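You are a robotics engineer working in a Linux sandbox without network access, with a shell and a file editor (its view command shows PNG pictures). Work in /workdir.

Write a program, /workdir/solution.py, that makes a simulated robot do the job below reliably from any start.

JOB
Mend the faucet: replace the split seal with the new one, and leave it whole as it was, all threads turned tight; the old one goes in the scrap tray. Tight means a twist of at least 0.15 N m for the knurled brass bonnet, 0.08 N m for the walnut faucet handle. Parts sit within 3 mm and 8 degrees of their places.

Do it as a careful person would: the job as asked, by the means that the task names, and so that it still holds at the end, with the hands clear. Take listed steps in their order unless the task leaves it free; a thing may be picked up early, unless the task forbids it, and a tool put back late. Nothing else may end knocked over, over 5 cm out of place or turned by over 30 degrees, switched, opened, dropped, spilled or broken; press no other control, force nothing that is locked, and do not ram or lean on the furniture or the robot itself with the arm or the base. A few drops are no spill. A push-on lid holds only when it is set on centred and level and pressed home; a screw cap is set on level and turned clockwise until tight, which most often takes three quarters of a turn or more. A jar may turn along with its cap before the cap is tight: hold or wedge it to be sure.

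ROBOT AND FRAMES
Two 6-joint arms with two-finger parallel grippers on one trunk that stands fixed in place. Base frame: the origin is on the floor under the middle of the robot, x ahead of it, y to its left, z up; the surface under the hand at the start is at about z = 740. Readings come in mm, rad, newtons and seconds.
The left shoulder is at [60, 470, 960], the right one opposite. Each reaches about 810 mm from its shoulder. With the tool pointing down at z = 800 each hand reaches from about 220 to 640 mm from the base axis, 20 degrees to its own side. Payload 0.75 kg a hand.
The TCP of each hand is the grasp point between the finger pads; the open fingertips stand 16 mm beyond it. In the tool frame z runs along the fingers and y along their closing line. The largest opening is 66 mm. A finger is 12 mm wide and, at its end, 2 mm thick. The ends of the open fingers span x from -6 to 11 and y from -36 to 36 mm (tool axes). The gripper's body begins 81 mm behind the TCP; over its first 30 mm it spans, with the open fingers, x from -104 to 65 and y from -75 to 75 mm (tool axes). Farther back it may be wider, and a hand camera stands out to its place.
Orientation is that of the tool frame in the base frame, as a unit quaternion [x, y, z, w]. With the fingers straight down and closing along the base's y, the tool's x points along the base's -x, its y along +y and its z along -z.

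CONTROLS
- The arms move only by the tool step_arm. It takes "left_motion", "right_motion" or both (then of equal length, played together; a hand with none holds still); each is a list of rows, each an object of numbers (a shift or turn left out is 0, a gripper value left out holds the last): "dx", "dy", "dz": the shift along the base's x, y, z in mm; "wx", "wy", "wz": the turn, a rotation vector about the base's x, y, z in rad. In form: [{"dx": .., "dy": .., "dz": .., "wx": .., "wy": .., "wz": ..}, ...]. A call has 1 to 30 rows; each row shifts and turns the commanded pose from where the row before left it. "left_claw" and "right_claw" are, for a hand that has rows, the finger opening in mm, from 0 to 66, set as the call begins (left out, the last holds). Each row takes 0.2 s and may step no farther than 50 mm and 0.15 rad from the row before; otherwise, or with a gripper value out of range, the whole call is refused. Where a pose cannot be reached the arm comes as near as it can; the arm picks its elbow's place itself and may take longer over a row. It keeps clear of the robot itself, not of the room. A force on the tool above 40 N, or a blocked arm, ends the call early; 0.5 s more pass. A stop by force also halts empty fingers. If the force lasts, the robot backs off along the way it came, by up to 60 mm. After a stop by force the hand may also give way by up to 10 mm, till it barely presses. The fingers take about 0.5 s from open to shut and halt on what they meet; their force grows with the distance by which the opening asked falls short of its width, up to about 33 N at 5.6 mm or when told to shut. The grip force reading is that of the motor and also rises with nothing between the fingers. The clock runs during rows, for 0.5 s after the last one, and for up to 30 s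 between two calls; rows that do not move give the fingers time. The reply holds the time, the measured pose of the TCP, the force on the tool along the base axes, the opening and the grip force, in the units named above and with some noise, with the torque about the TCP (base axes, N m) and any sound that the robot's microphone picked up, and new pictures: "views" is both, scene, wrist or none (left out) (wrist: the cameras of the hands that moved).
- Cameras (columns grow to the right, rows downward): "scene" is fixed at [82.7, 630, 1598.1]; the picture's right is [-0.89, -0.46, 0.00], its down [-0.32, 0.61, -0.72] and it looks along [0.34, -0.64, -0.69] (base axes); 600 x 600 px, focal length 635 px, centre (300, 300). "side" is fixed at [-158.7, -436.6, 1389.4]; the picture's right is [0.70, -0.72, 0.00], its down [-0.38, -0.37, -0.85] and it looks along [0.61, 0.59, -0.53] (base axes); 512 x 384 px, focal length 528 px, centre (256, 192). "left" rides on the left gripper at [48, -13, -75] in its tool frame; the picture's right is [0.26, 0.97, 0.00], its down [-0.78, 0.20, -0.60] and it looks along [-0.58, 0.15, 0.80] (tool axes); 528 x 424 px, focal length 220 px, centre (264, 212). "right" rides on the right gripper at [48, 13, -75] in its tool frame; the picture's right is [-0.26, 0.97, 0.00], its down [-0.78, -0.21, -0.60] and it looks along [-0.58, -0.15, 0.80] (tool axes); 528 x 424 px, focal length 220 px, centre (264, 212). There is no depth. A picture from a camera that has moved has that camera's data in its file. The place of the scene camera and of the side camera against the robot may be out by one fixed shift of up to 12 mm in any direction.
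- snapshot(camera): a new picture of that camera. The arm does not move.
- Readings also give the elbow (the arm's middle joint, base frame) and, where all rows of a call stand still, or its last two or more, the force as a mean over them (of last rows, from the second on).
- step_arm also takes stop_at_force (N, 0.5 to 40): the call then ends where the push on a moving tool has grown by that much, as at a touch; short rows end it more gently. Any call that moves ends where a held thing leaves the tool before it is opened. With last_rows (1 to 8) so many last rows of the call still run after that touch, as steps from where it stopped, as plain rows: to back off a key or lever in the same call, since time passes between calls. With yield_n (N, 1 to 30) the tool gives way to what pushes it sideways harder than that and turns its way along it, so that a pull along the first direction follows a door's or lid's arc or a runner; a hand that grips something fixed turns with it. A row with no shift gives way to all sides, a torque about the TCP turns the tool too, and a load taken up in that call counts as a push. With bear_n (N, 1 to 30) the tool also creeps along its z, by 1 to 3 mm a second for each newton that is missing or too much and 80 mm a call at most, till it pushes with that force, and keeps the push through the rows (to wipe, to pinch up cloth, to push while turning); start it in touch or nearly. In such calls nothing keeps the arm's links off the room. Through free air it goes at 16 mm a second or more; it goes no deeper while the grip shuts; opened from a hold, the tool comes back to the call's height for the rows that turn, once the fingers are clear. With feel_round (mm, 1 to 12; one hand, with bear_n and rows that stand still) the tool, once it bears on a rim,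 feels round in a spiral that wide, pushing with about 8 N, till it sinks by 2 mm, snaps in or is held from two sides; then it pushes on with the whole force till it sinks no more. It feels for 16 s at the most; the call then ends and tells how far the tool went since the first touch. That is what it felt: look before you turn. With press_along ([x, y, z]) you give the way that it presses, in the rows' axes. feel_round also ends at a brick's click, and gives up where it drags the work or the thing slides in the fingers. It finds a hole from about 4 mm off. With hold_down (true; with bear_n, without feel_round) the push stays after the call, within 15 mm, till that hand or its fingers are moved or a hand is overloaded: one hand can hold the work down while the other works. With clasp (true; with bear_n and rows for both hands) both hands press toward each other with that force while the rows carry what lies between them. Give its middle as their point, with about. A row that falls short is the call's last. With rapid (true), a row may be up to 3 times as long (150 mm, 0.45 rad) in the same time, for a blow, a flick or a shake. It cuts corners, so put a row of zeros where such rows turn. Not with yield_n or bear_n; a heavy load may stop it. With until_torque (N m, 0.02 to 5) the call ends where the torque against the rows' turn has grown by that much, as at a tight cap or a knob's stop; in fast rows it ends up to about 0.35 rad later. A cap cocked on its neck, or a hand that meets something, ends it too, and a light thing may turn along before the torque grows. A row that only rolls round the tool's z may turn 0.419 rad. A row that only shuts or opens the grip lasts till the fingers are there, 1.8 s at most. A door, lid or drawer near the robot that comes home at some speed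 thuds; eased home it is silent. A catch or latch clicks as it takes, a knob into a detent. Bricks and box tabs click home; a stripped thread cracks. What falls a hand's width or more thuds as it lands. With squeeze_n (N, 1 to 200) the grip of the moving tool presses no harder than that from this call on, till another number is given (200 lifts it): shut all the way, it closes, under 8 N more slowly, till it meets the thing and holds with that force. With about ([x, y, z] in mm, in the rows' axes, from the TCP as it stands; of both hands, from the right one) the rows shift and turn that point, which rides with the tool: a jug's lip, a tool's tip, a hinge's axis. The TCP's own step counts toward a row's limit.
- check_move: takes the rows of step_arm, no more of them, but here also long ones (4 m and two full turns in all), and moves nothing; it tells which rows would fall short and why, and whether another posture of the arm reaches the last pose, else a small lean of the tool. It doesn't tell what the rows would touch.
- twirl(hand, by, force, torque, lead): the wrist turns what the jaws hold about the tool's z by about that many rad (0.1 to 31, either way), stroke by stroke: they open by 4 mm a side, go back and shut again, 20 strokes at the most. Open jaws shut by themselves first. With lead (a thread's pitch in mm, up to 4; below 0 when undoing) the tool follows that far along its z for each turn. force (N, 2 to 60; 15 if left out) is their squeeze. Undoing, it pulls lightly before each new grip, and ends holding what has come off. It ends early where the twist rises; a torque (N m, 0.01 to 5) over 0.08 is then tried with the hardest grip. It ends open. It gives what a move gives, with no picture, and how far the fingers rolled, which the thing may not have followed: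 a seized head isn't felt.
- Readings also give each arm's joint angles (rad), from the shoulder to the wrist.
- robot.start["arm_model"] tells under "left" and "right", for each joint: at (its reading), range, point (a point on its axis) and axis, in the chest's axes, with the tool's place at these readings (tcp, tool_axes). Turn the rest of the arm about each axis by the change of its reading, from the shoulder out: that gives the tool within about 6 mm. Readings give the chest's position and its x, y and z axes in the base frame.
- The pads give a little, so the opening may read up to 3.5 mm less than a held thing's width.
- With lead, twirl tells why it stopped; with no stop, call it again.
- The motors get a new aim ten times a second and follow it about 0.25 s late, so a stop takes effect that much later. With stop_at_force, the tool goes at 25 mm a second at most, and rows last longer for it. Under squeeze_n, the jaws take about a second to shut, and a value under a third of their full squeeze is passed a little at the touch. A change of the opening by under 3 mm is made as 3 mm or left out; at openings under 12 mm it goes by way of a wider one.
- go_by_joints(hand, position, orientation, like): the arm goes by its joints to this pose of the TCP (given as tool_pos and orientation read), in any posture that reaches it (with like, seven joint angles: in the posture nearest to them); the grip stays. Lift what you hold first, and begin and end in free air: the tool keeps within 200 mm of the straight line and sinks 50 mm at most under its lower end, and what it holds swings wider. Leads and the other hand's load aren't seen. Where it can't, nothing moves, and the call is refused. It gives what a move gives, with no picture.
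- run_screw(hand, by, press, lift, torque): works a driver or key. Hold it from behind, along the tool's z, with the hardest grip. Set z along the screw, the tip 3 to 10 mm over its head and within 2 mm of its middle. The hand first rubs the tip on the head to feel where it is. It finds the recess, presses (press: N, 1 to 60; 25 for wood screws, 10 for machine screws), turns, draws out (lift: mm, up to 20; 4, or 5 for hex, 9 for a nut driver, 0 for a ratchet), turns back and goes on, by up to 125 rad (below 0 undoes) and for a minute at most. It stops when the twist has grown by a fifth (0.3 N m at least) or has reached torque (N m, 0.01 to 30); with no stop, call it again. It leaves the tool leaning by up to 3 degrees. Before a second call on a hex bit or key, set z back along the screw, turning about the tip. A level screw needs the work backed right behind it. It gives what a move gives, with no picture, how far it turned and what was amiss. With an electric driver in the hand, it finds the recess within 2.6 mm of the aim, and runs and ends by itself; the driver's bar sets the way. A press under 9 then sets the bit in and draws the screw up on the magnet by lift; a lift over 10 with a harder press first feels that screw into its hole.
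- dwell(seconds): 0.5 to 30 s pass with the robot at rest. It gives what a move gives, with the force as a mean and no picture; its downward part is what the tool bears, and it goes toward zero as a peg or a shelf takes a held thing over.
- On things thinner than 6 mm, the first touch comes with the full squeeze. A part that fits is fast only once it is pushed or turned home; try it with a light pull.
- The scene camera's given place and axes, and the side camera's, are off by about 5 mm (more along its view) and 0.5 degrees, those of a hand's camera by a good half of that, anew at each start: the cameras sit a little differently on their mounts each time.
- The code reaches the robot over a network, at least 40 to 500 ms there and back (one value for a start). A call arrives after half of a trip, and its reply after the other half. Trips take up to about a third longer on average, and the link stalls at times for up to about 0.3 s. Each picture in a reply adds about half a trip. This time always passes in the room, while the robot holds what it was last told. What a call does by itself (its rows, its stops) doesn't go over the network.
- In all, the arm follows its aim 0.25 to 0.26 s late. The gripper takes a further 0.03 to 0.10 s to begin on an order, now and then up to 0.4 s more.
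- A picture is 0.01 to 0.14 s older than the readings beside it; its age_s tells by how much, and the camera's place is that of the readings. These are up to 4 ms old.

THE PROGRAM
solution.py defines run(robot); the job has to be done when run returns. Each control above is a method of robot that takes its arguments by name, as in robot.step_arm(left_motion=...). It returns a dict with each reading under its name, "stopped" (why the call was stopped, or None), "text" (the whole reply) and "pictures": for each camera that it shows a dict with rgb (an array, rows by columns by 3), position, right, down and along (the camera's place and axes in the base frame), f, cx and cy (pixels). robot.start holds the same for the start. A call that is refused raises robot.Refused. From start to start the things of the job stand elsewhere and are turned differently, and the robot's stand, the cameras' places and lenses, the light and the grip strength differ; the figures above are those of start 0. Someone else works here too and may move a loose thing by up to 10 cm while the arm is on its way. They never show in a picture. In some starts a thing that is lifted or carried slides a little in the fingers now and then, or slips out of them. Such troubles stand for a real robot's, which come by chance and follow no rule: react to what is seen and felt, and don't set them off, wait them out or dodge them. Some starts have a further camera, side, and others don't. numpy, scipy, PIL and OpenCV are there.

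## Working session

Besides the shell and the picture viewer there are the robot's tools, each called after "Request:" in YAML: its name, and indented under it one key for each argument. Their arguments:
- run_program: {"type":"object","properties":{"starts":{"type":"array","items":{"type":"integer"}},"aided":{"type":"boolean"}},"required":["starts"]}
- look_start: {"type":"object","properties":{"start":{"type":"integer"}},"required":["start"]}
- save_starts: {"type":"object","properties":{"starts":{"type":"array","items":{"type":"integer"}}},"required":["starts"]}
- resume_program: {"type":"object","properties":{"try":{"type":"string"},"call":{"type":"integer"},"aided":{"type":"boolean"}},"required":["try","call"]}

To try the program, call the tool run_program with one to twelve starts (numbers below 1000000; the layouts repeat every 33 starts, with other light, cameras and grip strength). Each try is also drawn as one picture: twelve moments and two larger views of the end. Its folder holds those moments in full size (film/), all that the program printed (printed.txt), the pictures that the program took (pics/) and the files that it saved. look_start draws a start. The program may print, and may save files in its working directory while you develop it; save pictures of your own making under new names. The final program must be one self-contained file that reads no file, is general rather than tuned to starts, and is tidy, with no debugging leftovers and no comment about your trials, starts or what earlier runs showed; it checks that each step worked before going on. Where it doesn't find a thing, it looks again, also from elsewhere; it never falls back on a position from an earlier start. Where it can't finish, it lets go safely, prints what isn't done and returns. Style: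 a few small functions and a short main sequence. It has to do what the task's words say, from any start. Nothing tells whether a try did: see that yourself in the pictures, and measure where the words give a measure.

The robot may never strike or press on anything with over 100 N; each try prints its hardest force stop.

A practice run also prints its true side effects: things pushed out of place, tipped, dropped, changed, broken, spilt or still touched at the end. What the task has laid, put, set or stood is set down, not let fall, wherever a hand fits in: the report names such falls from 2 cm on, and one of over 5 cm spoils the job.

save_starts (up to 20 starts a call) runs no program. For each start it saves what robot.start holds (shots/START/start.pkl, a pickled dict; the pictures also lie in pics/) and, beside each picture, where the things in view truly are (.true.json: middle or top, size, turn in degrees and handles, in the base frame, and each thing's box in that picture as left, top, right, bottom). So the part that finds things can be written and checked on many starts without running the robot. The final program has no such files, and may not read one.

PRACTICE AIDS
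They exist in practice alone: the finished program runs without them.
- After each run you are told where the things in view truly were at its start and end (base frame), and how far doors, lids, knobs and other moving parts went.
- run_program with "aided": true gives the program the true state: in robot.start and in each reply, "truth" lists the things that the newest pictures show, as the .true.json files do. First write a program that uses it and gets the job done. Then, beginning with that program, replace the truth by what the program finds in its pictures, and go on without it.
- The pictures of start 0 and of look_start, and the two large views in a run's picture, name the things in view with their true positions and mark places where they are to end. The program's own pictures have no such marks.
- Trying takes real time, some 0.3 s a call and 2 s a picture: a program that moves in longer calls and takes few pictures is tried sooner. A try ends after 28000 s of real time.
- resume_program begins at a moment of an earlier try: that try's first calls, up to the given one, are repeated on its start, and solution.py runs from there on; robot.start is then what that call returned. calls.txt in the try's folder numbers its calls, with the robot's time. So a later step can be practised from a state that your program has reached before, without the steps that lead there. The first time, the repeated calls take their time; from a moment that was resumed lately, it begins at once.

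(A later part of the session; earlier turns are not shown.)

View /workdir/runs/017_start0/film.png

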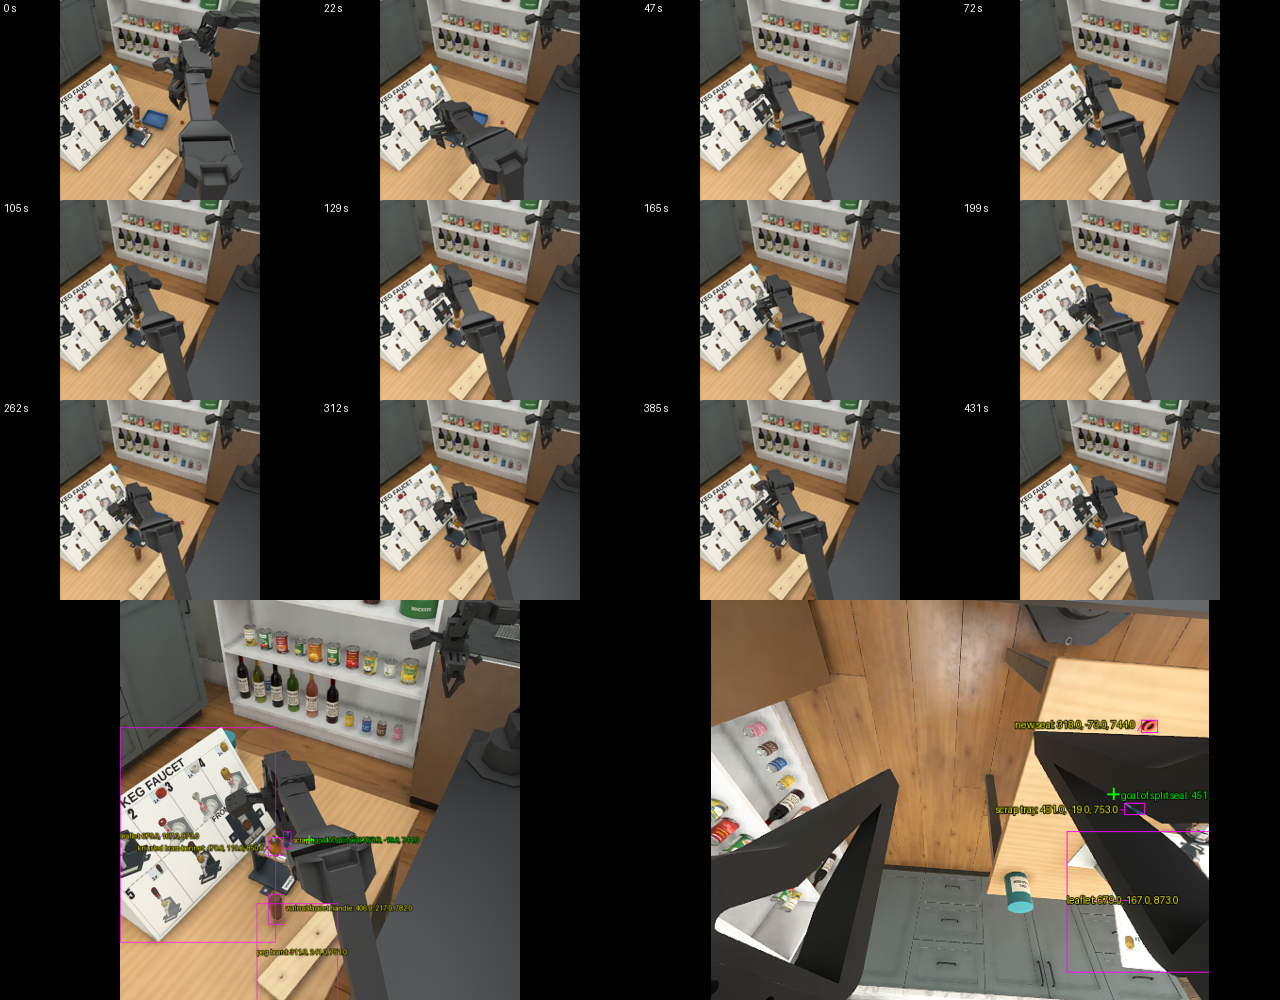

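```bash
cd /workdir && ls src dev && cat build.sh && cat dev/debug.py
```

```text
dev:
an1.py
an10.py
an11.py
an2.py
an3.py
an4.pkl
an4.py
an5.py
an6.py
an7.py
an8.py
an9.py
base.py
base2.py
calib.pkl
calib.py
core.py
debug.py
e1.py
e2.py
e3.py
e4.py
e5.py
e6.py
e7.py
e8.py
e9.py
fing.py
gfit.pkl
gfit.py
kin.py
m1.py
m2.py
m3.py
m4.py
m5.py
m6.py
mock.py
mont.py
ortho.py
sub.py
t1.py
t2.py
t3.py
t4.py

src:
10_geometry.py
15_parts.py
20_edges.py
25_seeing.py
30_arm.py
40_faucet.py
50_table.py
60_handling.py
70_main.py
#!/bin/bash
# ./build.sh [extra.py] : dev build ; ./build.sh final : clean build
cd /workdir
if [ "$1" = final ]; then cat src/*.py | grep -v '#D$' > solution.py; else cat src/*.py $1 dev/debug.py > solution.py; fi
python3 -c "import ast;ast.parse(open('solution.py').read())"; wc -l solution.py


import pickle as _pk, time as _tm, traceback as _tb
np.set_printoptions(precision=1, suppress=True, linewidth=250)
_NOTES, _VIEWS, TRUTH, _STATE = [], [], {}, {'calls': 0, 'tag': '', 'F0': None, 'time': 0}
_NAMES = {HANDLE: 'walnut faucet handle', BONNET: 'knurled brass bonnet', RING: 'white friction ring', OLD_SEAL: 'split seal', NEW_SEAL: 'new seal'}
def true_at(part):
    t = TRUTH.get(_NAMES.get(part, part))
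    if t is None or _STATE['F0'] is None: return None
    return str(np.r_[t['centre'][:2], t['foot_top_z'][0]] - _STATE['F0']) + ('' if not t['tilt'] else ' tilt %s' % t['tilt']) + ('' if t['call'] >= _STATE['calls'] - 1 else ' (old)')
def note(*a):
    _NOTES.append('%d ' % _STATE['calls'] + ' '.join(('%.2f' % x if isinstance(x, (float, np.floating)) else str(x)) for x in a))
def tag(t):
    _STATE['tag'] = t; note('##', t, 't=%.0f' % _STATE['time'])
def keep(arm, view):
    note('view', len(_VIEWS), _STATE['tag'])
    _VIEWS.append(dict(view=view, tag=_STATE['tag'], hand=arm.hand, tool=arm.tool(view.q), truth=dict(TRUTH), call=_STATE['calls'], F0=_STATE['F0'], point=np.array(arm.point), upright=arm.upright, held=arm.held and arm.held.name, focal=view.focal))
class Proxy:
    def __init__(s, robot):
        s._r, s.start, s.Refused = robot, robot.start, robot.Refused; s._see(robot.start)
    def _see(s, r):
        _STATE['time'] = r.get('time_s', _STATE['time'])
        for t in r.get('truth') or []:
            old = TRUTH.get(t['name'])
            if old and 'centre' in t and t['name'] in ('scrap tray', 'peg board') and norm(np.subtract(old['centre'], t['centre'])) > 2: note('MOVED', t['name'], old['centre'], t['centre'])
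            TRUTH[t['name']] = dict(t, call=_STATE['calls'])
        if _STATE['F0'] is None and _NAMES[HANDLE] in TRUTH: _STATE['F0'] = np.array([*TRUTH[_NAMES[HANDLE]]['centre'][:2], 740])
        heard = [l for l in r.get('text', '').split('\n') if 'sound' in l or 'hear' in l]
        if heard: note('SOUND', heard)
    def __getattr__(s, name):
        def call(**kw):
            r = getattr(s._r, name)(**kw); _STATE['calls'] += 1; s._see(r); return r
        return call
_run = run
def run(robot):
    t0 = _tm.process_time()
    try: _run(Proxy(robot))
    except Exception: note(_tb.format_exc()); print(_tb.format_exc()[-600:])
    tag('end')
    open('notes.txt', 'w').write('\n'.join(_NOTES) + '\n')
    for v in _VIEWS:
        w = v.pop('view'); v.update(rgb=w.rgb.astype('u1'), pose=w.pose, q=w.q, width=w.width)
    _pk.dump(_VIEWS, open('views.pkl', 'wb'))
    print('cpu %.0f s, %d views' % (_tm.process_time() - t0, len(_VIEWS)))
```

```bash
cd /workdir && cat src/10_geometry.py src/15_parts.py src/30_arm.py
```

```text
"""Mend the faucet: take off handle, bonnet and friction ring, change the seal, build it up again.

Lengths are in mm and angles in rad. Places are given in the faucet's frame: the origin lies on the
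table under the stem, x points from the spout to the upright, z is up. A pose of a hand is
(x, y, z, yaw, tilt): yaw counts from the direction away from the shoulder, and tilt swings the
fingertips forward about their closing line, which so stays level.
"""
import copy
import functools

import cv2
import numpy as np
from scipy import ndimage
from scipy.optimize import least_squares
from scipy.spatial import cKDTree
from scipy.spatial.transform import Rotation

norm = np.linalg.norm
DOWN = np.diag([-1.0, 1.0, -1.0])
TIP = 16.0  # the fingertips stand this far beyond the TCP


class Trouble(Exception):
    """A step did not work."""


# ---------------------------------------------------------------- geometry

def turn(vector):
    return cv2.Rodrigues(np.array(vector, float))[0]


def frame(rotation, origin):
    T = np.eye(4)
    T[:3, :3], T[:3, 3] = rotation, origin
    return T


def shifted(six):
    return frame(turn(six[3:6]), six[:3])


def inverse(T):
    return frame(T[:3, :3].T, -T[:3, :3].T @ T[:3, 3])


def carry(T, points):
    return np.asarray(points, float) @ T[:3, :3].T + T[:3, 3]


def difference(A, B):
    """Shift and rotation vector that lead from frame A to frame B."""
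    return np.r_[B[:3, 3] - A[:3, 3], Rotation.from_matrix(B[:3, :3] @ A[:3, :3].T).as_rotvec()]


def squared_up(axes):
    u, _, v = np.linalg.svd(np.transpose(axes))
    return u @ v


def unit(vectors):
    return vectors / (norm(vectors, axis=-1, keepdims=True) + 1e-9)


def circle(count):
    angles = (np.arange(count) + 0.5) * 2 * np.pi / count
    return np.stack([np.cos(angles), np.sin(angles), 0 * angles], 1)


def grid(*axes):
    return np.stack(np.meshgrid(*axes, indexing="ij"), -1).astype(float)


class Chain:
    """Kinematics of one arm, as its readings tell them."""

    def __init__(self, start, hand):
        model = start["arm_model"][hand]
        used = [i for i, axis in enumerate(model["axis"]) if norm(axis) > 0.5]
        chest = np.array(start["chest position"], float)
        self.at = np.array(model["at"])[used]
        self.limits = np.array(model["range"])[used]
        self.points = np.array(model["point"])[used] + chest
        self.axes = unit(np.array(model["axis"])[used])
        self.home = frame(squared_up(model["tool_axes"]), model["tcp"] + chest)

    def forward(self, q, jacobian=False):
        R, t, axes, points = np.eye(3), np.zeros(3), [], []
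        for axis, point, angle in zip(self.axes, self.points, q - self.at):
            axes.append(R @ axis)
            points.append(R @ point + t)
            R = R @ turn(axis * angle)
            t = points[-1] - R @ point
        T = frame(R, t) @ self.home
        if jacobian:
            return T, np.c_[np.cross(axes, T[:3, 3] - points), axes].T
        return T

    def solve(self, T, q):
        """The joint angles near q that give the frame T; None where it is out of reach."""
        for _ in range(25):
            here, J = self.forward(q, True)
            step = np.linalg.lstsq(J, difference(here, T), rcond=None)[0]
            q = q + step * min(1.0, 0.4 / (np.abs(step).max() + 1e-12))
            if np.abs(step).max() < 1e-4:
                return q
        return None


# ---------------------------------------------------------------- the parts

class Part:
    """A round part: its outline as (radius, height), its colour against the table, its height on the
    faucet, the height at which it meets the stem, and where and how hard the fingers take it."""

    def __init__(self, name, profile, colour, seat, entry, level, force=200, torque=0.0, sides=24):
        self.name, self.sides = name, sides
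        self.radius, self.height = np.max(profile, 0)
        self.profile = [(0, 0)] + profile + [(0, self.height)]
        self.colour, self.seat, self.entry = np.array(colour, np.float32), seat, entry
        self.level, self.force, self.torque = level, force, torque
        self.pinch = np.array((0.5, 0, 4) if torque else (3.5, 0, 13))
        self.opening = 2 * self.radius + 18

    def point(self, tilt):
        """The middle of the part's foot in the tool's frame, when it is taken with this tilt."""
        return self.pinch + (self.level + 4 * abs(np.sin(tilt))) * np.array([np.sin(tilt), 0, np.cos(tilt)])

    def spread(self, aside, up=0.0, lean=0.0):
        """How far a fit may shift and turn the part."""
        return np.array([aside, aside, up, lean, lean, 0.3 * (self.sides < 24)])

    def fills(self, width):
        return 2 * self.radius - 8 < width < 2 * self.radius + 3


def washer(height):
    return [(5.4, 0), (9.7, 0), (9.7, height), (5.4, height)]


# Colours are (middle, spread) of lightness, red over green and green over blue, less those of the table.
WALNUT = (-0.9, 0.1, 0.0), (0.42, 0.1, 0.17)
BRASS = (-0.3, 0.08, 0.5), (0.7, 0.2, 0.25)
WHITE = (0.0, -0.22, -0.3), (0.55, 0.11, 0.15)
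BLACK = (-1.2, -0.15, -0.24), (0.5, 0.15, 0.2)
RED = (-0.6, 0.55, -0.12), (0.7, 0.25, 0.25)
BLUE = (-0.5, -0.6, -0.7), (0.6, 0.25, 0.3)

STEM_TOP, PITCH, THREAD = 142.0, 1.6, 5.0
HANDLE = Part("handle", [(11.3, 0), (11.7, 12.3), (15.5, 78.3), (11.1, 84)], WALNUT, 126, STEM_TOP, 70, torque=0.08, sides=8)
BONNET = Part("bonnet", [(11, 0), (15.6, 0), (15.6, 23), (12.8, 31), (5.4, 31)], BRASS, 90, 119, 19, torque=0.15)
RING = Part("friction ring", washer(8), WHITE, 109, STEM_TOP, 5.0, 20)
OLD_SEAL = Part("split seal", washer(9), BLACK, 100, STEM_TOP, 4.7, 8)
NEW_SEAL = Part("new seal", washer(9), RED, 100, STEM_TOP, 4.7, 8)



# ---------------------------------------------------------------- an arm

# Errors of the readings: base shift and turn, offsets of joints 2 to 6, camera shift and turn, edge bias.
ERROR_SPREAD = np.r_[40, 40, 20, 0.006, 0.006, 0.05, 0.012, 0.012, 0.06, 0.04, 0.07, 4, 4, 5, [0.005] * 3, 0.15]
# How far the command has to lead each joint to move it backward or forward, against weight and friction.
USUAL_LEAD = np.array([[-1, -31, -14, -2.5, -4, -4], [1, -4, -3, 2.5, 5, 4]]) * 1e-3
FINGERTIPS = np.array([3.5, 0, TIP])
UP = np.array([0, 0, 1.0, 0, 0])


class Arm:
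    """One arm with its camera. It takes a point of its tool to true poses, allowing for reading errors
    and joint friction. That point is the foot of the part that it holds or is about to take."""

    def __init__(self, robot, hand):
        self.robot, self.hand, self.side = robot, hand, 1 if hand == "left" else -1
        self.chain = Chain(robot.start, hand)
        self.base = frame(np.eye(3), [0, 0, -740.0])
        self.errors, self.lead = np.zeros(len(ERROR_SPREAD)), USUAL_LEAD.copy()
        self.read(robot.start)
        self.mount = inverse(self.chain.forward(self.q)) @ self.stated(robot.start["pictures"][hand])
        self.aim, self.goal, self.way, self.unsure = self.q, self.q, np.ones(6, int), True
        self.point, self.held, self.upright = FINGERTIPS, None, 0.0
        self.plate_views, self.finger_view = [], None

    @staticmethod
    def stated(picture):
        return frame(squared_up([picture["right"], picture["down"], picture["along"]]), picture["position"])

    def read(self, reply):
        turned = Rotation.from_quat(reply[self.hand + "_orientation"]).as_matrix()
        guess = np.delete(reply[self.hand + "_joint angles"], 2)
        q = self.chain.solve(frame(turned, reply[self.hand + "_tool_pos"]), guess)
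        self.q, self.stopped = guess if q is None else q, reply.get("stopped")
        self.width, self.twist = reply[self.hand + "_width"], -turned[:, 2] @ reply[self.hand + "_wrist_torque"]
        self.reply = reply #D

    def tool(self, q, errors=None):
        """Where the tool truly is at the readings q."""
        e = self.errors if errors is None else errors
        return shifted(e[:6]) @ self.base @ self.chain.forward(q + np.r_[0, e[6:11]])

    def camera_mount(self, errors=None):
        e = self.errors if errors is None else errors
        return frame(self.mount[:3, :3] @ turn(e[14:17]), self.mount[:3, 3] + e[11:14])

    def shoulder(self):
        return carry(shifted(self.errors[:6]) @ self.base, self.chain.points[1])

    def bearing(self, place):
        way = place[:2] - self.shoulder()[:2]
        return np.arctan2(way[1], way[0])

    def pose(self, q=None):
        T = self.tool(self.q if q is None else q)
        place = carry(T, self.point)
        R = turn([0, 0, -self.bearing(place)]) @ T[:3, :3]
        return np.r_[place, np.arctan2(-R[0, 1], R[1, 1]), np.arctan2(-R[2, 0], -R[2, 2])]

    def frame_of(self, pose, point):
        """The tool's frame that puts the given point of the tool at the pose."""
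        R = turn([0, 0, self.bearing(pose) + pose[3]]) @ turn([0, -pose[4], 0]) @ DOWN
        return frame(R, pose[:3] - R @ point)

    def joints(self, pose, point, near=None):
        """The readings that go with a pose; None where the arm would be stretched or at a stop."""
        offsets = np.r_[0, self.errors[6:11]]
        T = inverse(shifted(self.errors[:6]) @ self.base) @ self.frame_of(np.array(pose, float), point)
        if near is None:
            way = T[:2, 3] - self.chain.points[0, :2]
            near = np.array([-self.side * np.arctan2(way[1], way[0]), 0.3, 1.5, 0, 1.2, self.side * pose[3]])
        q = self.chain.solve(T, near + offsets)
        if q is None:
            return None
        q, (low, high) = q - offsets, self.chain.limits.T
        return q if q[2] > 0.5 and q[4] > 0.2 and (q > low + 0.08).all() and (q < high - 0.08).all() else None

    def reaches(self, pose, point=None):
        return self.joints(pose, self.point if point is None else point) is not None

    def jump(self, pose):
        """Go by the joints through free air. After this the command is known exactly."""
        goal = self.joints(pose, self.point)
        aim = goal + self.lead.mean(0)
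        T = self.chain.forward(aim)
        self.read(self.robot.go_by_joints(
            hand=self.hand, position=T[:3, 3].tolist(), like=np.insert(aim, 2, 0).tolist(),
            orientation=Rotation.from_matrix(T[:3, :3]).as_quat().tolist()))
        self.goal, self.aim, self.unsure = goal, aim, bool(self.stopped)

    def play(self, aims, **options):
        """Command a series of joint angles."""
        frames = [self.chain.forward(aim) for aim in [self.aim] + aims]
        rows = []
        for a, b in zip(frames, frames[1:]):
            step = difference(a, b)
            count = int(max(norm(step[:3]) / 48, norm(step[3:]) / 0.145)) + 1
            rows += [dict(zip(("dx", "dy", "dz", "wx", "wy", "wz"), (step / count).tolist()))] * count
        self.aim = aims[-1]
        for first in range(0, len(rows), 30):
            self.read(self.robot.step_arm(**{self.hand + "_motion": rows[first:first + 30]}, **options))
            if self.stopped:
                note('STOP', self.stopped, self.pose(), self.width, '|', self.reply['text'][:260].replace('\n', ' ')) #D
                self.goal, self.aim, self.unsure = self.q, self.q + self.lead[1] * [0, 1, 1, 0, 0, 0], True
                if "until_torque" not in options:
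                    raise Trouble("the %s arm was stopped (%s)" % (self.hand, self.stopped))
                return

    def move(self, *poses, learn=0.3, step=25.0, **options):
        """Go straight from pose to pose. Gives by how much the last one was missed, and learns from that."""
        start, goal, turned, way, aims = self.pose(self.goal), self.goal, self.goal, self.way, []
        for pose in np.array(poses, float):
            count = int(max(norm((pose - start)[:3]) / step, norm((pose - start)[3:]) / 0.13)) + 1
            for between in np.linspace(start, pose, count + 1)[1:]:
                goal = self.joints(between, self.point, goal)
                if goal is None:
                    raise Trouble("the %s arm does not reach that far" % self.hand)
                moving = np.abs(goal - turned) > 0.001
                way, turned = np.where(moving, goal > turned, way), np.where(moving, goal, turned)
                aims.append(goal + np.choose(way, self.lead))
            start = pose
        self.goal, self.way = goal, way
        self.play(aims + aims[-1:], **options)
        miss = pose[:3] - self.pose()[:3]
        J = self.chain.forward(goal, True)[1]
        wanted = np.r_[(learn * miss) @ self.base[:3, :3], np.zeros(9)]
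        self.lead[way, range(6)] += np.linalg.lstsq(np.r_[J[:3], 80 * J[3:], 40 * np.eye(6)], wanted, rcond=None)[0]
        self.lead = np.clip(self.lead, USUAL_LEAD - 0.016, USUAL_LEAD + 0.016)
        note('move', self.hand[0], pose, 'miss', miss, 'way', ''.join(map(str, way)), 'dq', (goal - self.q) * 1e3, 'Fz', self.reply[self.hand + '_ft_force'][2], 'tw', self.twist, 'w', self.width) #D
        return miss

    def approach(self, pose, within=0.6):
        """Come down to a pose, always from the same side, till it is met."""
        aside = np.r_[turn([0, 0, self.bearing(pose)]) @ [2.5, 3, 12], 0, 0]
        for _ in range(5):
            miss = self.move(pose + aside, pose + 4 * UP, pose, learn=0.8, step=8)
            if norm(miss * [1, 1, 0.5]) < within:
                break
        note('approach', _ + 1, miss, 'lead', self.lead[0] * 1e3, self.lead[1] * 1e3) #D

    def claw(self, opening, force=200):
        self.play([self.aim] * (2 if opening else 6), squeeze_n=force, **{self.hand + "_claw": float(opening)})
        note('claw', opening, force, 'w', self.width, self.reply[self.hand + '_grasp_force']) #D

    def look(self):
        picture = self.robot.snapshot(camera=self.hand)["pictures"][self.hand]
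        q = self.chain.solve(self.stated(picture) @ inverse(self.mount), self.q)
        view = View(picture, self.q if q is None else q, self.width)
        view.pose = self.tool(view.q) @ self.camera_mount()
        keep(self, view) #D
        return view
```

```bash
cd /workdir && cat src/60_handling.py src/70_main.py
```

```text
# ---------------------------------------------------------------- getting about

ANY_TILT = (0, 0.12, -0.12, 0.25, -0.25, 0.38, -0.38, 0.5, 0.6, 0.7)


class Job:
    """Both arms, the one of them that is at work, and the table."""

    def __init__(self, robot):
        self.left, self.right, self.table = Arm(robot, "left"), Arm(robot, "right"), None
        self.arm = self.left

    def other(self, arm):
        return self.right if arm is self.left else self.left


def within_reach(arm, pose):
    """The pose, drawn toward the middle of the arm's reach as far as it has to be."""
    pose = np.array(pose, float)
    for _ in range(40):
        way = pose[:2] - arm.shoulder()[:2]
        outward = np.r_[6 * unit(way) * np.sign(norm(way) - 380), 0, 0, 0]
        if arm.reaches(pose + outward):
            break
        pose = (pose - outward) * [1, 1, 1, 0.99, 0.99]
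    return pose


def travel(job, pose):
    """Go to a pose by way of a height that clears the faucet."""
    arm = job.arm
    height = max([STEM_TOP] + [z + part.height for part, z in job.table.stem.items()]) + 18

    def go(*corners):
        way = [between for a, b in zip((arm.pose(arm.goal),) + corners, corners)
               for between in np.linspace(a, b, int(max(norm((b - a)[:3]) / 45, abs(b - a)[3] / 0.26)) + 2)[1:]]
        arm.move(*[within_reach(arm, between) for between in way[:-1]], way[-1], learn=0.3 * (not arm.unsure))
    here = arm.pose(arm.goal)
    ends = [p + max(height - p[2], 0) * UP for p in (here, pose)]
    if arm.unsure:
        go(within_reach(arm, ends[0]))
        arm.jump(arm.pose(arm.goal))
        go(ends[1], pose)
    elif norm((pose - here)[:2]) > 25 or abs(pose - here)[3] > 0.5:
        go(*ends, pose)
    else:
        go(pose)


def rest(job):
    arm = job.arm
    arm.point = FINGERTIPS
    travel(job, np.r_[arm.shoulder()[:2] + [200, -70 * arm.side], 300, 0, 0])


def use(job, arm):
    """Hand the work to an arm. The other one gets out of its way."""
    if job.arm is not arm:
        rest(job)
        job.arm = arm
    if arm.finger_view is None:
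        tag('survey') #D
        job.table.add(calibrate(arm))


def seek(job, name, find):
    """Look from one place after another till find(pictures) gives something."""
    tag('seek ' + name) #D
    for arm in [job.arm] if job.arm.held else [job.arm, job.other(job.arm)]:
        use(job, arm)
        for reach, bearing, yaw in ((380, 1.1, 0), (260, 1.3, 0), (330, 0.5, 0), (500, 1.1, 1.6), (500, 0.6, -1.6), (300, -0.2, 0)):
            place = arm.shoulder() + turn([0, 0, -bearing * arm.side]) @ [reach, 0, 20]
            travel(job, within_reach(arm, [*place, yaw * arm.side, 0]))
            found = find(job.table.add([arm.look()]))
            if found is not None:
                return found
    raise Trouble("the %s is nowhere to be seen" % name)


# ---------------------------------------------------------------- taking and leaving

def grip(arm, part, foot):
    """Shut the fingers on a part whose foot is at this place, and work with that foot from now on."""
    arm.point, arm.upright = carry(inverse(arm.tool(arm.q)), foot) * [1, 0, 1], arm.pose()[4]
    arm.claw(0, part.force)
    if not part.fills(arm.width):
        raise Trouble("the fingers missed the " + part.name)


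def check_hold(arm, view):
    """See how the part sits in the fingers. Tells whether it has shifted, and then works with its new foot."""
    part, tool = arm.held, arm.tool(view.q)
    guess = tool @ frame(DOWN @ turn([0, arm.upright, 0]), arm.point)
    stay = fit_part(view, part, guess, part.spread(1, 1.5, 0.02) * [1, 0.4, 1, 1, 1, 1])
    moved = fit_part(view, part, guess, part.spread(3, 4, 0.2) * [1, 0.15, 1, 0.1, 1, 1])
    for _n, (_s, _T) in (('stay', stay), ('moved', moved)): _D = inverse(guess) @ _T; note('hold', part.name, _n, _s, _D[:3, 3], 'lean', np.degrees(np.arctan2(_D[0, 2], _D[2, 2])), 'at', _T[:3, 3], 'truly', true_at(part)) #D
    if not part.fills(arm.width) or max(stay[0], moved[0]) < 0.6 * SURE:
        raise Trouble("the %s does not show in the fingers" % part.name)
    if moved[0] < 1.12 * stay[0]:
        return False
    note('SHIFTED') #D
    T = inverse(tool) @ moved[1]
    arm.point, arm.upright = T[:3, 3] * [1, 0, 1], np.arctan2(-T[0, 2], -T[2, 2])
    return True


def let_go(arm, part):
    """Open the fingers and lift them off the part."""
    arm.claw(part.opening)
    arm.held = None
    arm.move(within_reach(arm, arm.pose(arm.goal) + 48 * UP), learn=0.3 * (not arm.unsure))


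def sight(job, part, allowed):
    """See where the part stands. It may be no farther than allowed from where it was thought to be."""
    was = job.table.places[part]
    place = job.table.find(job.table.add([job.arm.look()]), part)
    if place is None or norm(place - was) > allowed:
        raise Trouble("the %s is not where it was" % part.name)
    return place


def pick_up(job, part, arm, tilts):
    """Take a part from the table: with this arm at one of the tilts if that can be done, else in any way."""
    table = job.table
    if part not in table.places:
        seek(job, part.name, lambda views: table.find(views, part))
    nearest = sorted((job.left, job.right), key=lambda a: norm(a.shoulder() - table.places[part]))
    for arm, tilts in [(arm, tilts)] + [(a, ANY_TILT) for a in nearest]:
        if arm is job.right and arm.finger_view is None:
            use(job, arm)
        pose = plan(arm, table.places[part], tilts, part.point, part.opening, table.obstacles(but=part))
        if pose is not None:
            break
    else:
        del table.places[part]
        raise Trouble("no hand gets at the " + part.name)
    use(job, arm)
    tag('pick ' + part.name) #D
    arm.claw(part.opening)
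    arm.point = part.point(pose[4])
    travel(job, pose + 50 * UP)
    pose[:3] = sight(job, part, 15)
    arm.approach(pose, 1.0)
    grip(arm, part, sight(job, part, 3.5))
    arm.held = part
    table.votes[near(table.places.pop(part), 24)] = 2
    arm.move(arm.pose(arm.goal) + 30 * UP)
    check_hold(arm, arm.look())


def lower(job, place, tilts, still_free):
    """Set the held part down at a place, after still_free(picture) has had a last look at it."""
    arm, part = job.arm, job.arm.held
    pose = plan(arm, place, tilts, lambda _: arm.point, part.opening, job.table.obstacles())
    if pose is None:
        raise Trouble("the %s hand cannot set the %s down there" % (arm.hand, part.name))
    for height in (110, 30):
        travel(job, within_reach(arm, pose + height * UP))
        view = arm.look()
        if not still_free(view):
            raise Trouble("the place for the %s has changed" % part.name)
        upright = arm.upright
        if check_hold(arm, view) and abs(arm.upright - upright) > 0.07:
            raise Trouble("the %s has turned in the fingers" % part.name)
    pose[2] += part.radius * abs(np.sin(pose[4] - arm.upright))
    arm.move(pose + 9 * UP, learn=0.6, step=8)
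    arm.move(pose - 1.5 * UP, learn=0, step=3)
    note('set', part.name, arm.pose(), 'truly', true_at(part)) #D
    let_go(arm, part)
    job.table.places[part] = place
    return job.table.find([arm.look()], part)


def set_down(job, next_user):
    """Stand the held part on the table, where the next user (arm, tilts) can take it."""
    arm, table, part = job.arm, job.table, job.arm.held
    tag('set ' + part.name) #D
    spot = free_spot(table, part, [(arm, [arm.upright]), next_user])

    def still_free(view):
        share = from_above(view, is_wood(tones(view)), 0)[near(spot, 18)].mean()
        note('free', share) #D
        if share < 0.8 and arm.pose()[2] > 80:
            table.votes[near(spot, 26)] = -9
            return False
        return True
    lower(job, spot, [arm.upright], still_free)


def fetch(job, part, arm, tilts):
    """Get a part into this hand at one of the tilts, by way of the table if it has to change hands or grip."""
    for _ in range(3):
        if part in job.table.stem:
            take_off(job, part)
        elif job.arm.held is not part:
            pick_up(job, part, arm, tilts)
        if job.arm is arm and min(tilts) - 0.04 < arm.upright < max(tilts) + 0.04:
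            return
        set_down(job, (arm, tilts))
    raise Trouble("the %s does not come into the %s hand" % (part.name, arm.hand))


# ---------------------------------------------------------------- on the stem

def stance(arm, part):
    """The least tilt at which the hand can work a part on the stem, and how far it can then turn it each way."""
    for tilt, span in [(0, 1.6), (0.07, 1.3), (0.14, 1.1), (0.21, 1.0), (0.28, 0.9), (0.35, 0.8)]:
        poses = [(3, -3, STEM_TOP + 22, 0, tilt)] + [(0, 0, part.seat + 18, yaw, tilt) for yaw in (-span, span) if part.torque]
        if all(arm.reaches(pose, part.point(tilt)) for pose in poses):
            return tilt, span
    raise Trouble("the faucet is out of reach")


def on_stem(view, part):
    """The height at which the picture shows a part on the stem, or None."""
    fits = [fit_part(view, part, frame(np.eye(3), [0, 0, z]), part.spread(0.6, 2.5, 0.02 if z == part.seat else 0.12))
            for z in np.arange(part.seat, part.entry - 1, 7.0)]
    score, T = max(fits, key=lambda fit: fit[0])
    note('on stem', part.name, np.array([f[0] * 100 for f in fits]), T[:3, 3], 'truly', true_at(part)) #D
    return T[2, 3] if score > SURE else None


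def slide(arm, end):
    """Take the held part along the stem to a height, with a wiggle where it sticks. Gives the height reached."""
    pose = np.r_[0, 0, arm.pose()[2], 0, arm.upright]
    for pose[2] in np.linspace(pose[2], end, int(abs(end - pose[2]) / 5.5) + 2)[1:]:
        if abs(arm.move(pose, learn=np.array([0.4, 0.4, 0]), step=3)[2]) > 3.5:
            note('WIGGLE') #D
            round_about = [pose + np.r_[1.2 * c[:2], 0, 0.25 * c[0], 0] for c in circle(6)]
            if abs(arm.move(*round_about, pose, learn=0)[2]) > 3.5:
                break
    return arm.pose()[2]


def unscrew(arm, part, height, tilt, span):
    """Turn a part back, stroke by stroke, till it comes up with the hand."""
    for _ in range(int(18 / span)):
        arm.point = part.point(tilt)
        arm.move((0, 0, height + 6, -span, tilt), (0, 0, height, -span, tilt), learn=0.4)
        grip(arm, part, (0, 0, height))
        height = min(height + PITCH * span / np.pi, part.seat + THREAD)
        if arm.move((0, 0, height, span, tilt), (0, 0, height + 11, span, tilt), learn=0)[2] < 5:
            return
        arm.move((0, 0, height + 1, span, tilt), learn=0)
        arm.claw(part.opening)
    raise Trouble("the %s does not come loose" % part.name)


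def tighten(arm, part):
    """Screw the held part down, stroke by stroke, till the wrist feels more than the twist that it needs."""
    tilt, span = arm.upright, stance(arm, part)[1]
    tag('screw ' + part.name) #D
    for _ in range(int(18 / span)):
        height = arm.pose()[2]
        arm.move((0, 0, height - 2.5, -span, tilt), learn=0, until_torque=part.torque)
        for _ in range(8 if arm.stopped else 0):
            pose = np.r_[0, 0, arm.pose()[2], arm.pose(arm.goal)[3] - 0.07, tilt]
            if not arm.reaches(pose):
                break
            arm.move(pose, learn=0)
            if -arm.twist > part.torque + 0.14:
                return
        height = arm.pose()[2]
        arm.claw(part.opening)
        arm.move((0, 0, height + 6, span, tilt), (0, 0, height, span, tilt), learn=0.4)
        grip(arm, part, (0, 0, height))
    raise Trouble("the %s does not get tight" % part.name)


def take_off(job, part):
    """Take the topmost part off the stem."""
    arm, table = job.left, job.table
    use(job, arm)
    tag('take ' + part.name) #D
    tilt, span = stance(arm, part)
    note('stance', tilt, span) #D
    arm.claw(part.opening)
    arm.point = part.point(tilt)
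    travel(job, np.array([0, 0, min(table.stem[part] + 45, STEM_TOP + 22), 0, tilt]))
    view = arm.look()
    learn_from(arm, view)
    height = on_stem(view, part)
    if height is None:
        del table.stem[part]
        raise Trouble("the %s is not on the stem" % part.name)
    height = part.seat if height < part.seat + 2.5 else height
    if part.torque:
        arm.move((0, 0, height + 6, 0, tilt))
        unscrew(arm, part, height, tilt, span)
    else:
        arm.approach(np.array([0, 0, height, 0, tilt]))
        arm.look() #D
        grip(arm, part, (0, 0, height))
    if slide(arm, STEM_TOP + 12) < STEM_TOP + 4 or not part.fills(arm.width):
        raise Trouble("the %s sticks on the stem" % part.name)
    arm.held = part
    del table.stem[part]
    check_hold(arm, arm.look())


def put_on(job, part):
    """Bring the held part over the stem and slide it down."""
    arm = job.left
    tag('put ' + part.name) #D
    travel(job, np.array([0, 0, STEM_TOP + 16, 0, arm.upright]))
    view = arm.look()
    learn_from(arm, view)
    if not check_hold(arm, view):
        arm.approach(np.array([0, 0, part.entry + 4, 0, arm.upright]))
        if not check_hold(arm, arm.look()):
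            seat = part.seat + THREAD * bool(part.torque)
            if slide(arm, seat - 2) < seat + 4:
                arm.held, job.table.stem[part] = None, seat
                return
            arm.look() #D
            slide(arm, STEM_TOP + 12)
            check_hold(arm, arm.look())
            raise Trouble("the %s does not go down the stem" % part.name)
    raise Trouble("the %s has shifted in the fingers" % part.name)


# ---------------------------------------------------------------- the steps of the job

def survey(job):
    """Find the faucet, the tray and the new seal."""
    tag('survey') #D
    job.right.jump([250, -400, 304, 0, 0])
    job.left.jump([280, 170, 324, 0.3, 0])
    first = find_faucet(job.left, job.right)
    views = calibrate(job.left) + [first]
    job.table = Table(views, job.left.shoulder())
    job.table.find(views, NEW_SEAL)


def mounting_tilts(job, part):
    tilt = stance(job.left, part)[0]
    return [tilt] if part.torque else [tilt, tilt + 0.1, tilt + 0.2]


def park(job, part):
    """Take a part off the faucet and stand it on the table."""
    if part in job.table.stem:
        take_off(job, part)
    if job.arm.held is part:
        set_down(job, (job.left, mounting_tilts(job, part)))


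def discard(job, part):
    """Take a part off the faucet and lay it in the tray."""
    table = job.table
    if table.tray is None:
        table.tray = seek(job, "tray", find_tray)
    place, obstacles = table.tray[:3, 3], table.obstacles(but=part)
    arm = job.left if plan(job.left, place, ANY_TILT, part.point, part.opening, obstacles) is not None else job.right
    fetch(job, part, arm, ANY_TILT)
    tag('discard') #D

    def still_there(view):
        blue, wood = [from_above(view, image, TRAY_FLOOR)[near(place, 30)].mean() for image in (likeness(view, BLUE), is_wood(tones(view)))]
        note('blue', blue, wood, 'truly', true_at('scrap tray')) #D
        seen = find_tray([view]) if arm.pose()[2] > 80 else table.tray
        table.tray = seen if blue > 0.3 and wood < 0.03 or seen is not table.tray else None
        return table.tray is not None and norm(table.tray[:3, 3] - place) < 18
    seen = lower(job, place, ANY_TILT, still_there)
    if seen is None or not table.tray_cells(-4)[near(seen, 5)].all():
        raise Trouble("the %s does not show in the tray" % part.name)


def mount(job, part):
    """Put a part on the faucet, turn it tight if it has a thread, and see that it sits at its place."""
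    arm = job.left
    fetch(job, part, arm, mounting_tilts(job, part))
    put_on(job, part)
    if part.torque:
        tighten(arm, part)
    let_go(arm, part)
    tag('on ' + part.name) #D
    height = on_stem(arm.look(), part)
    if height is None or height > part.seat + 2.5:
        raise Trouble("the %s does not sit at its place" % part.name)
    job.table.stem[part] = part.seat


def regroup(job):
    """After a step went wrong: note a part that has slipped out, and free the fingers if they hold none."""
    arm = job.arm
    if arm.held and not arm.held.fills(arm.width):
        arm.held = None
    if not arm.held:
        arm.claw(max(arm.width + 12, 38) if arm.width < 36 else arm.width)
        arm.move(within_reach(arm, arm.pose(arm.goal) + 30 * UP), learn=0)


def persist(job, step, part, tries=6):
    for _ in range(tries):
        try:
            return step(job, part)
        except Trouble as trouble:
            print("Trying again:", trouble)
            note('TROUBLE', trouble, 'truly', true_at(part)) #D
            regroup(job)
    raise Trouble("giving up on the " + part.name)


STEPS = [(park, HANDLE), (park, BONNET), (park, RING), (discard, OLD_SEAL),
         (mount, NEW_SEAL), (mount, RING), (mount, BONNET), (mount, HANDLE)]


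def run(robot):
    job = Job(robot)
    survey(job)
    for step, part in STEPS:
        persist(job, step, part)
    rest(job)
    print("The faucet is mended.")
```

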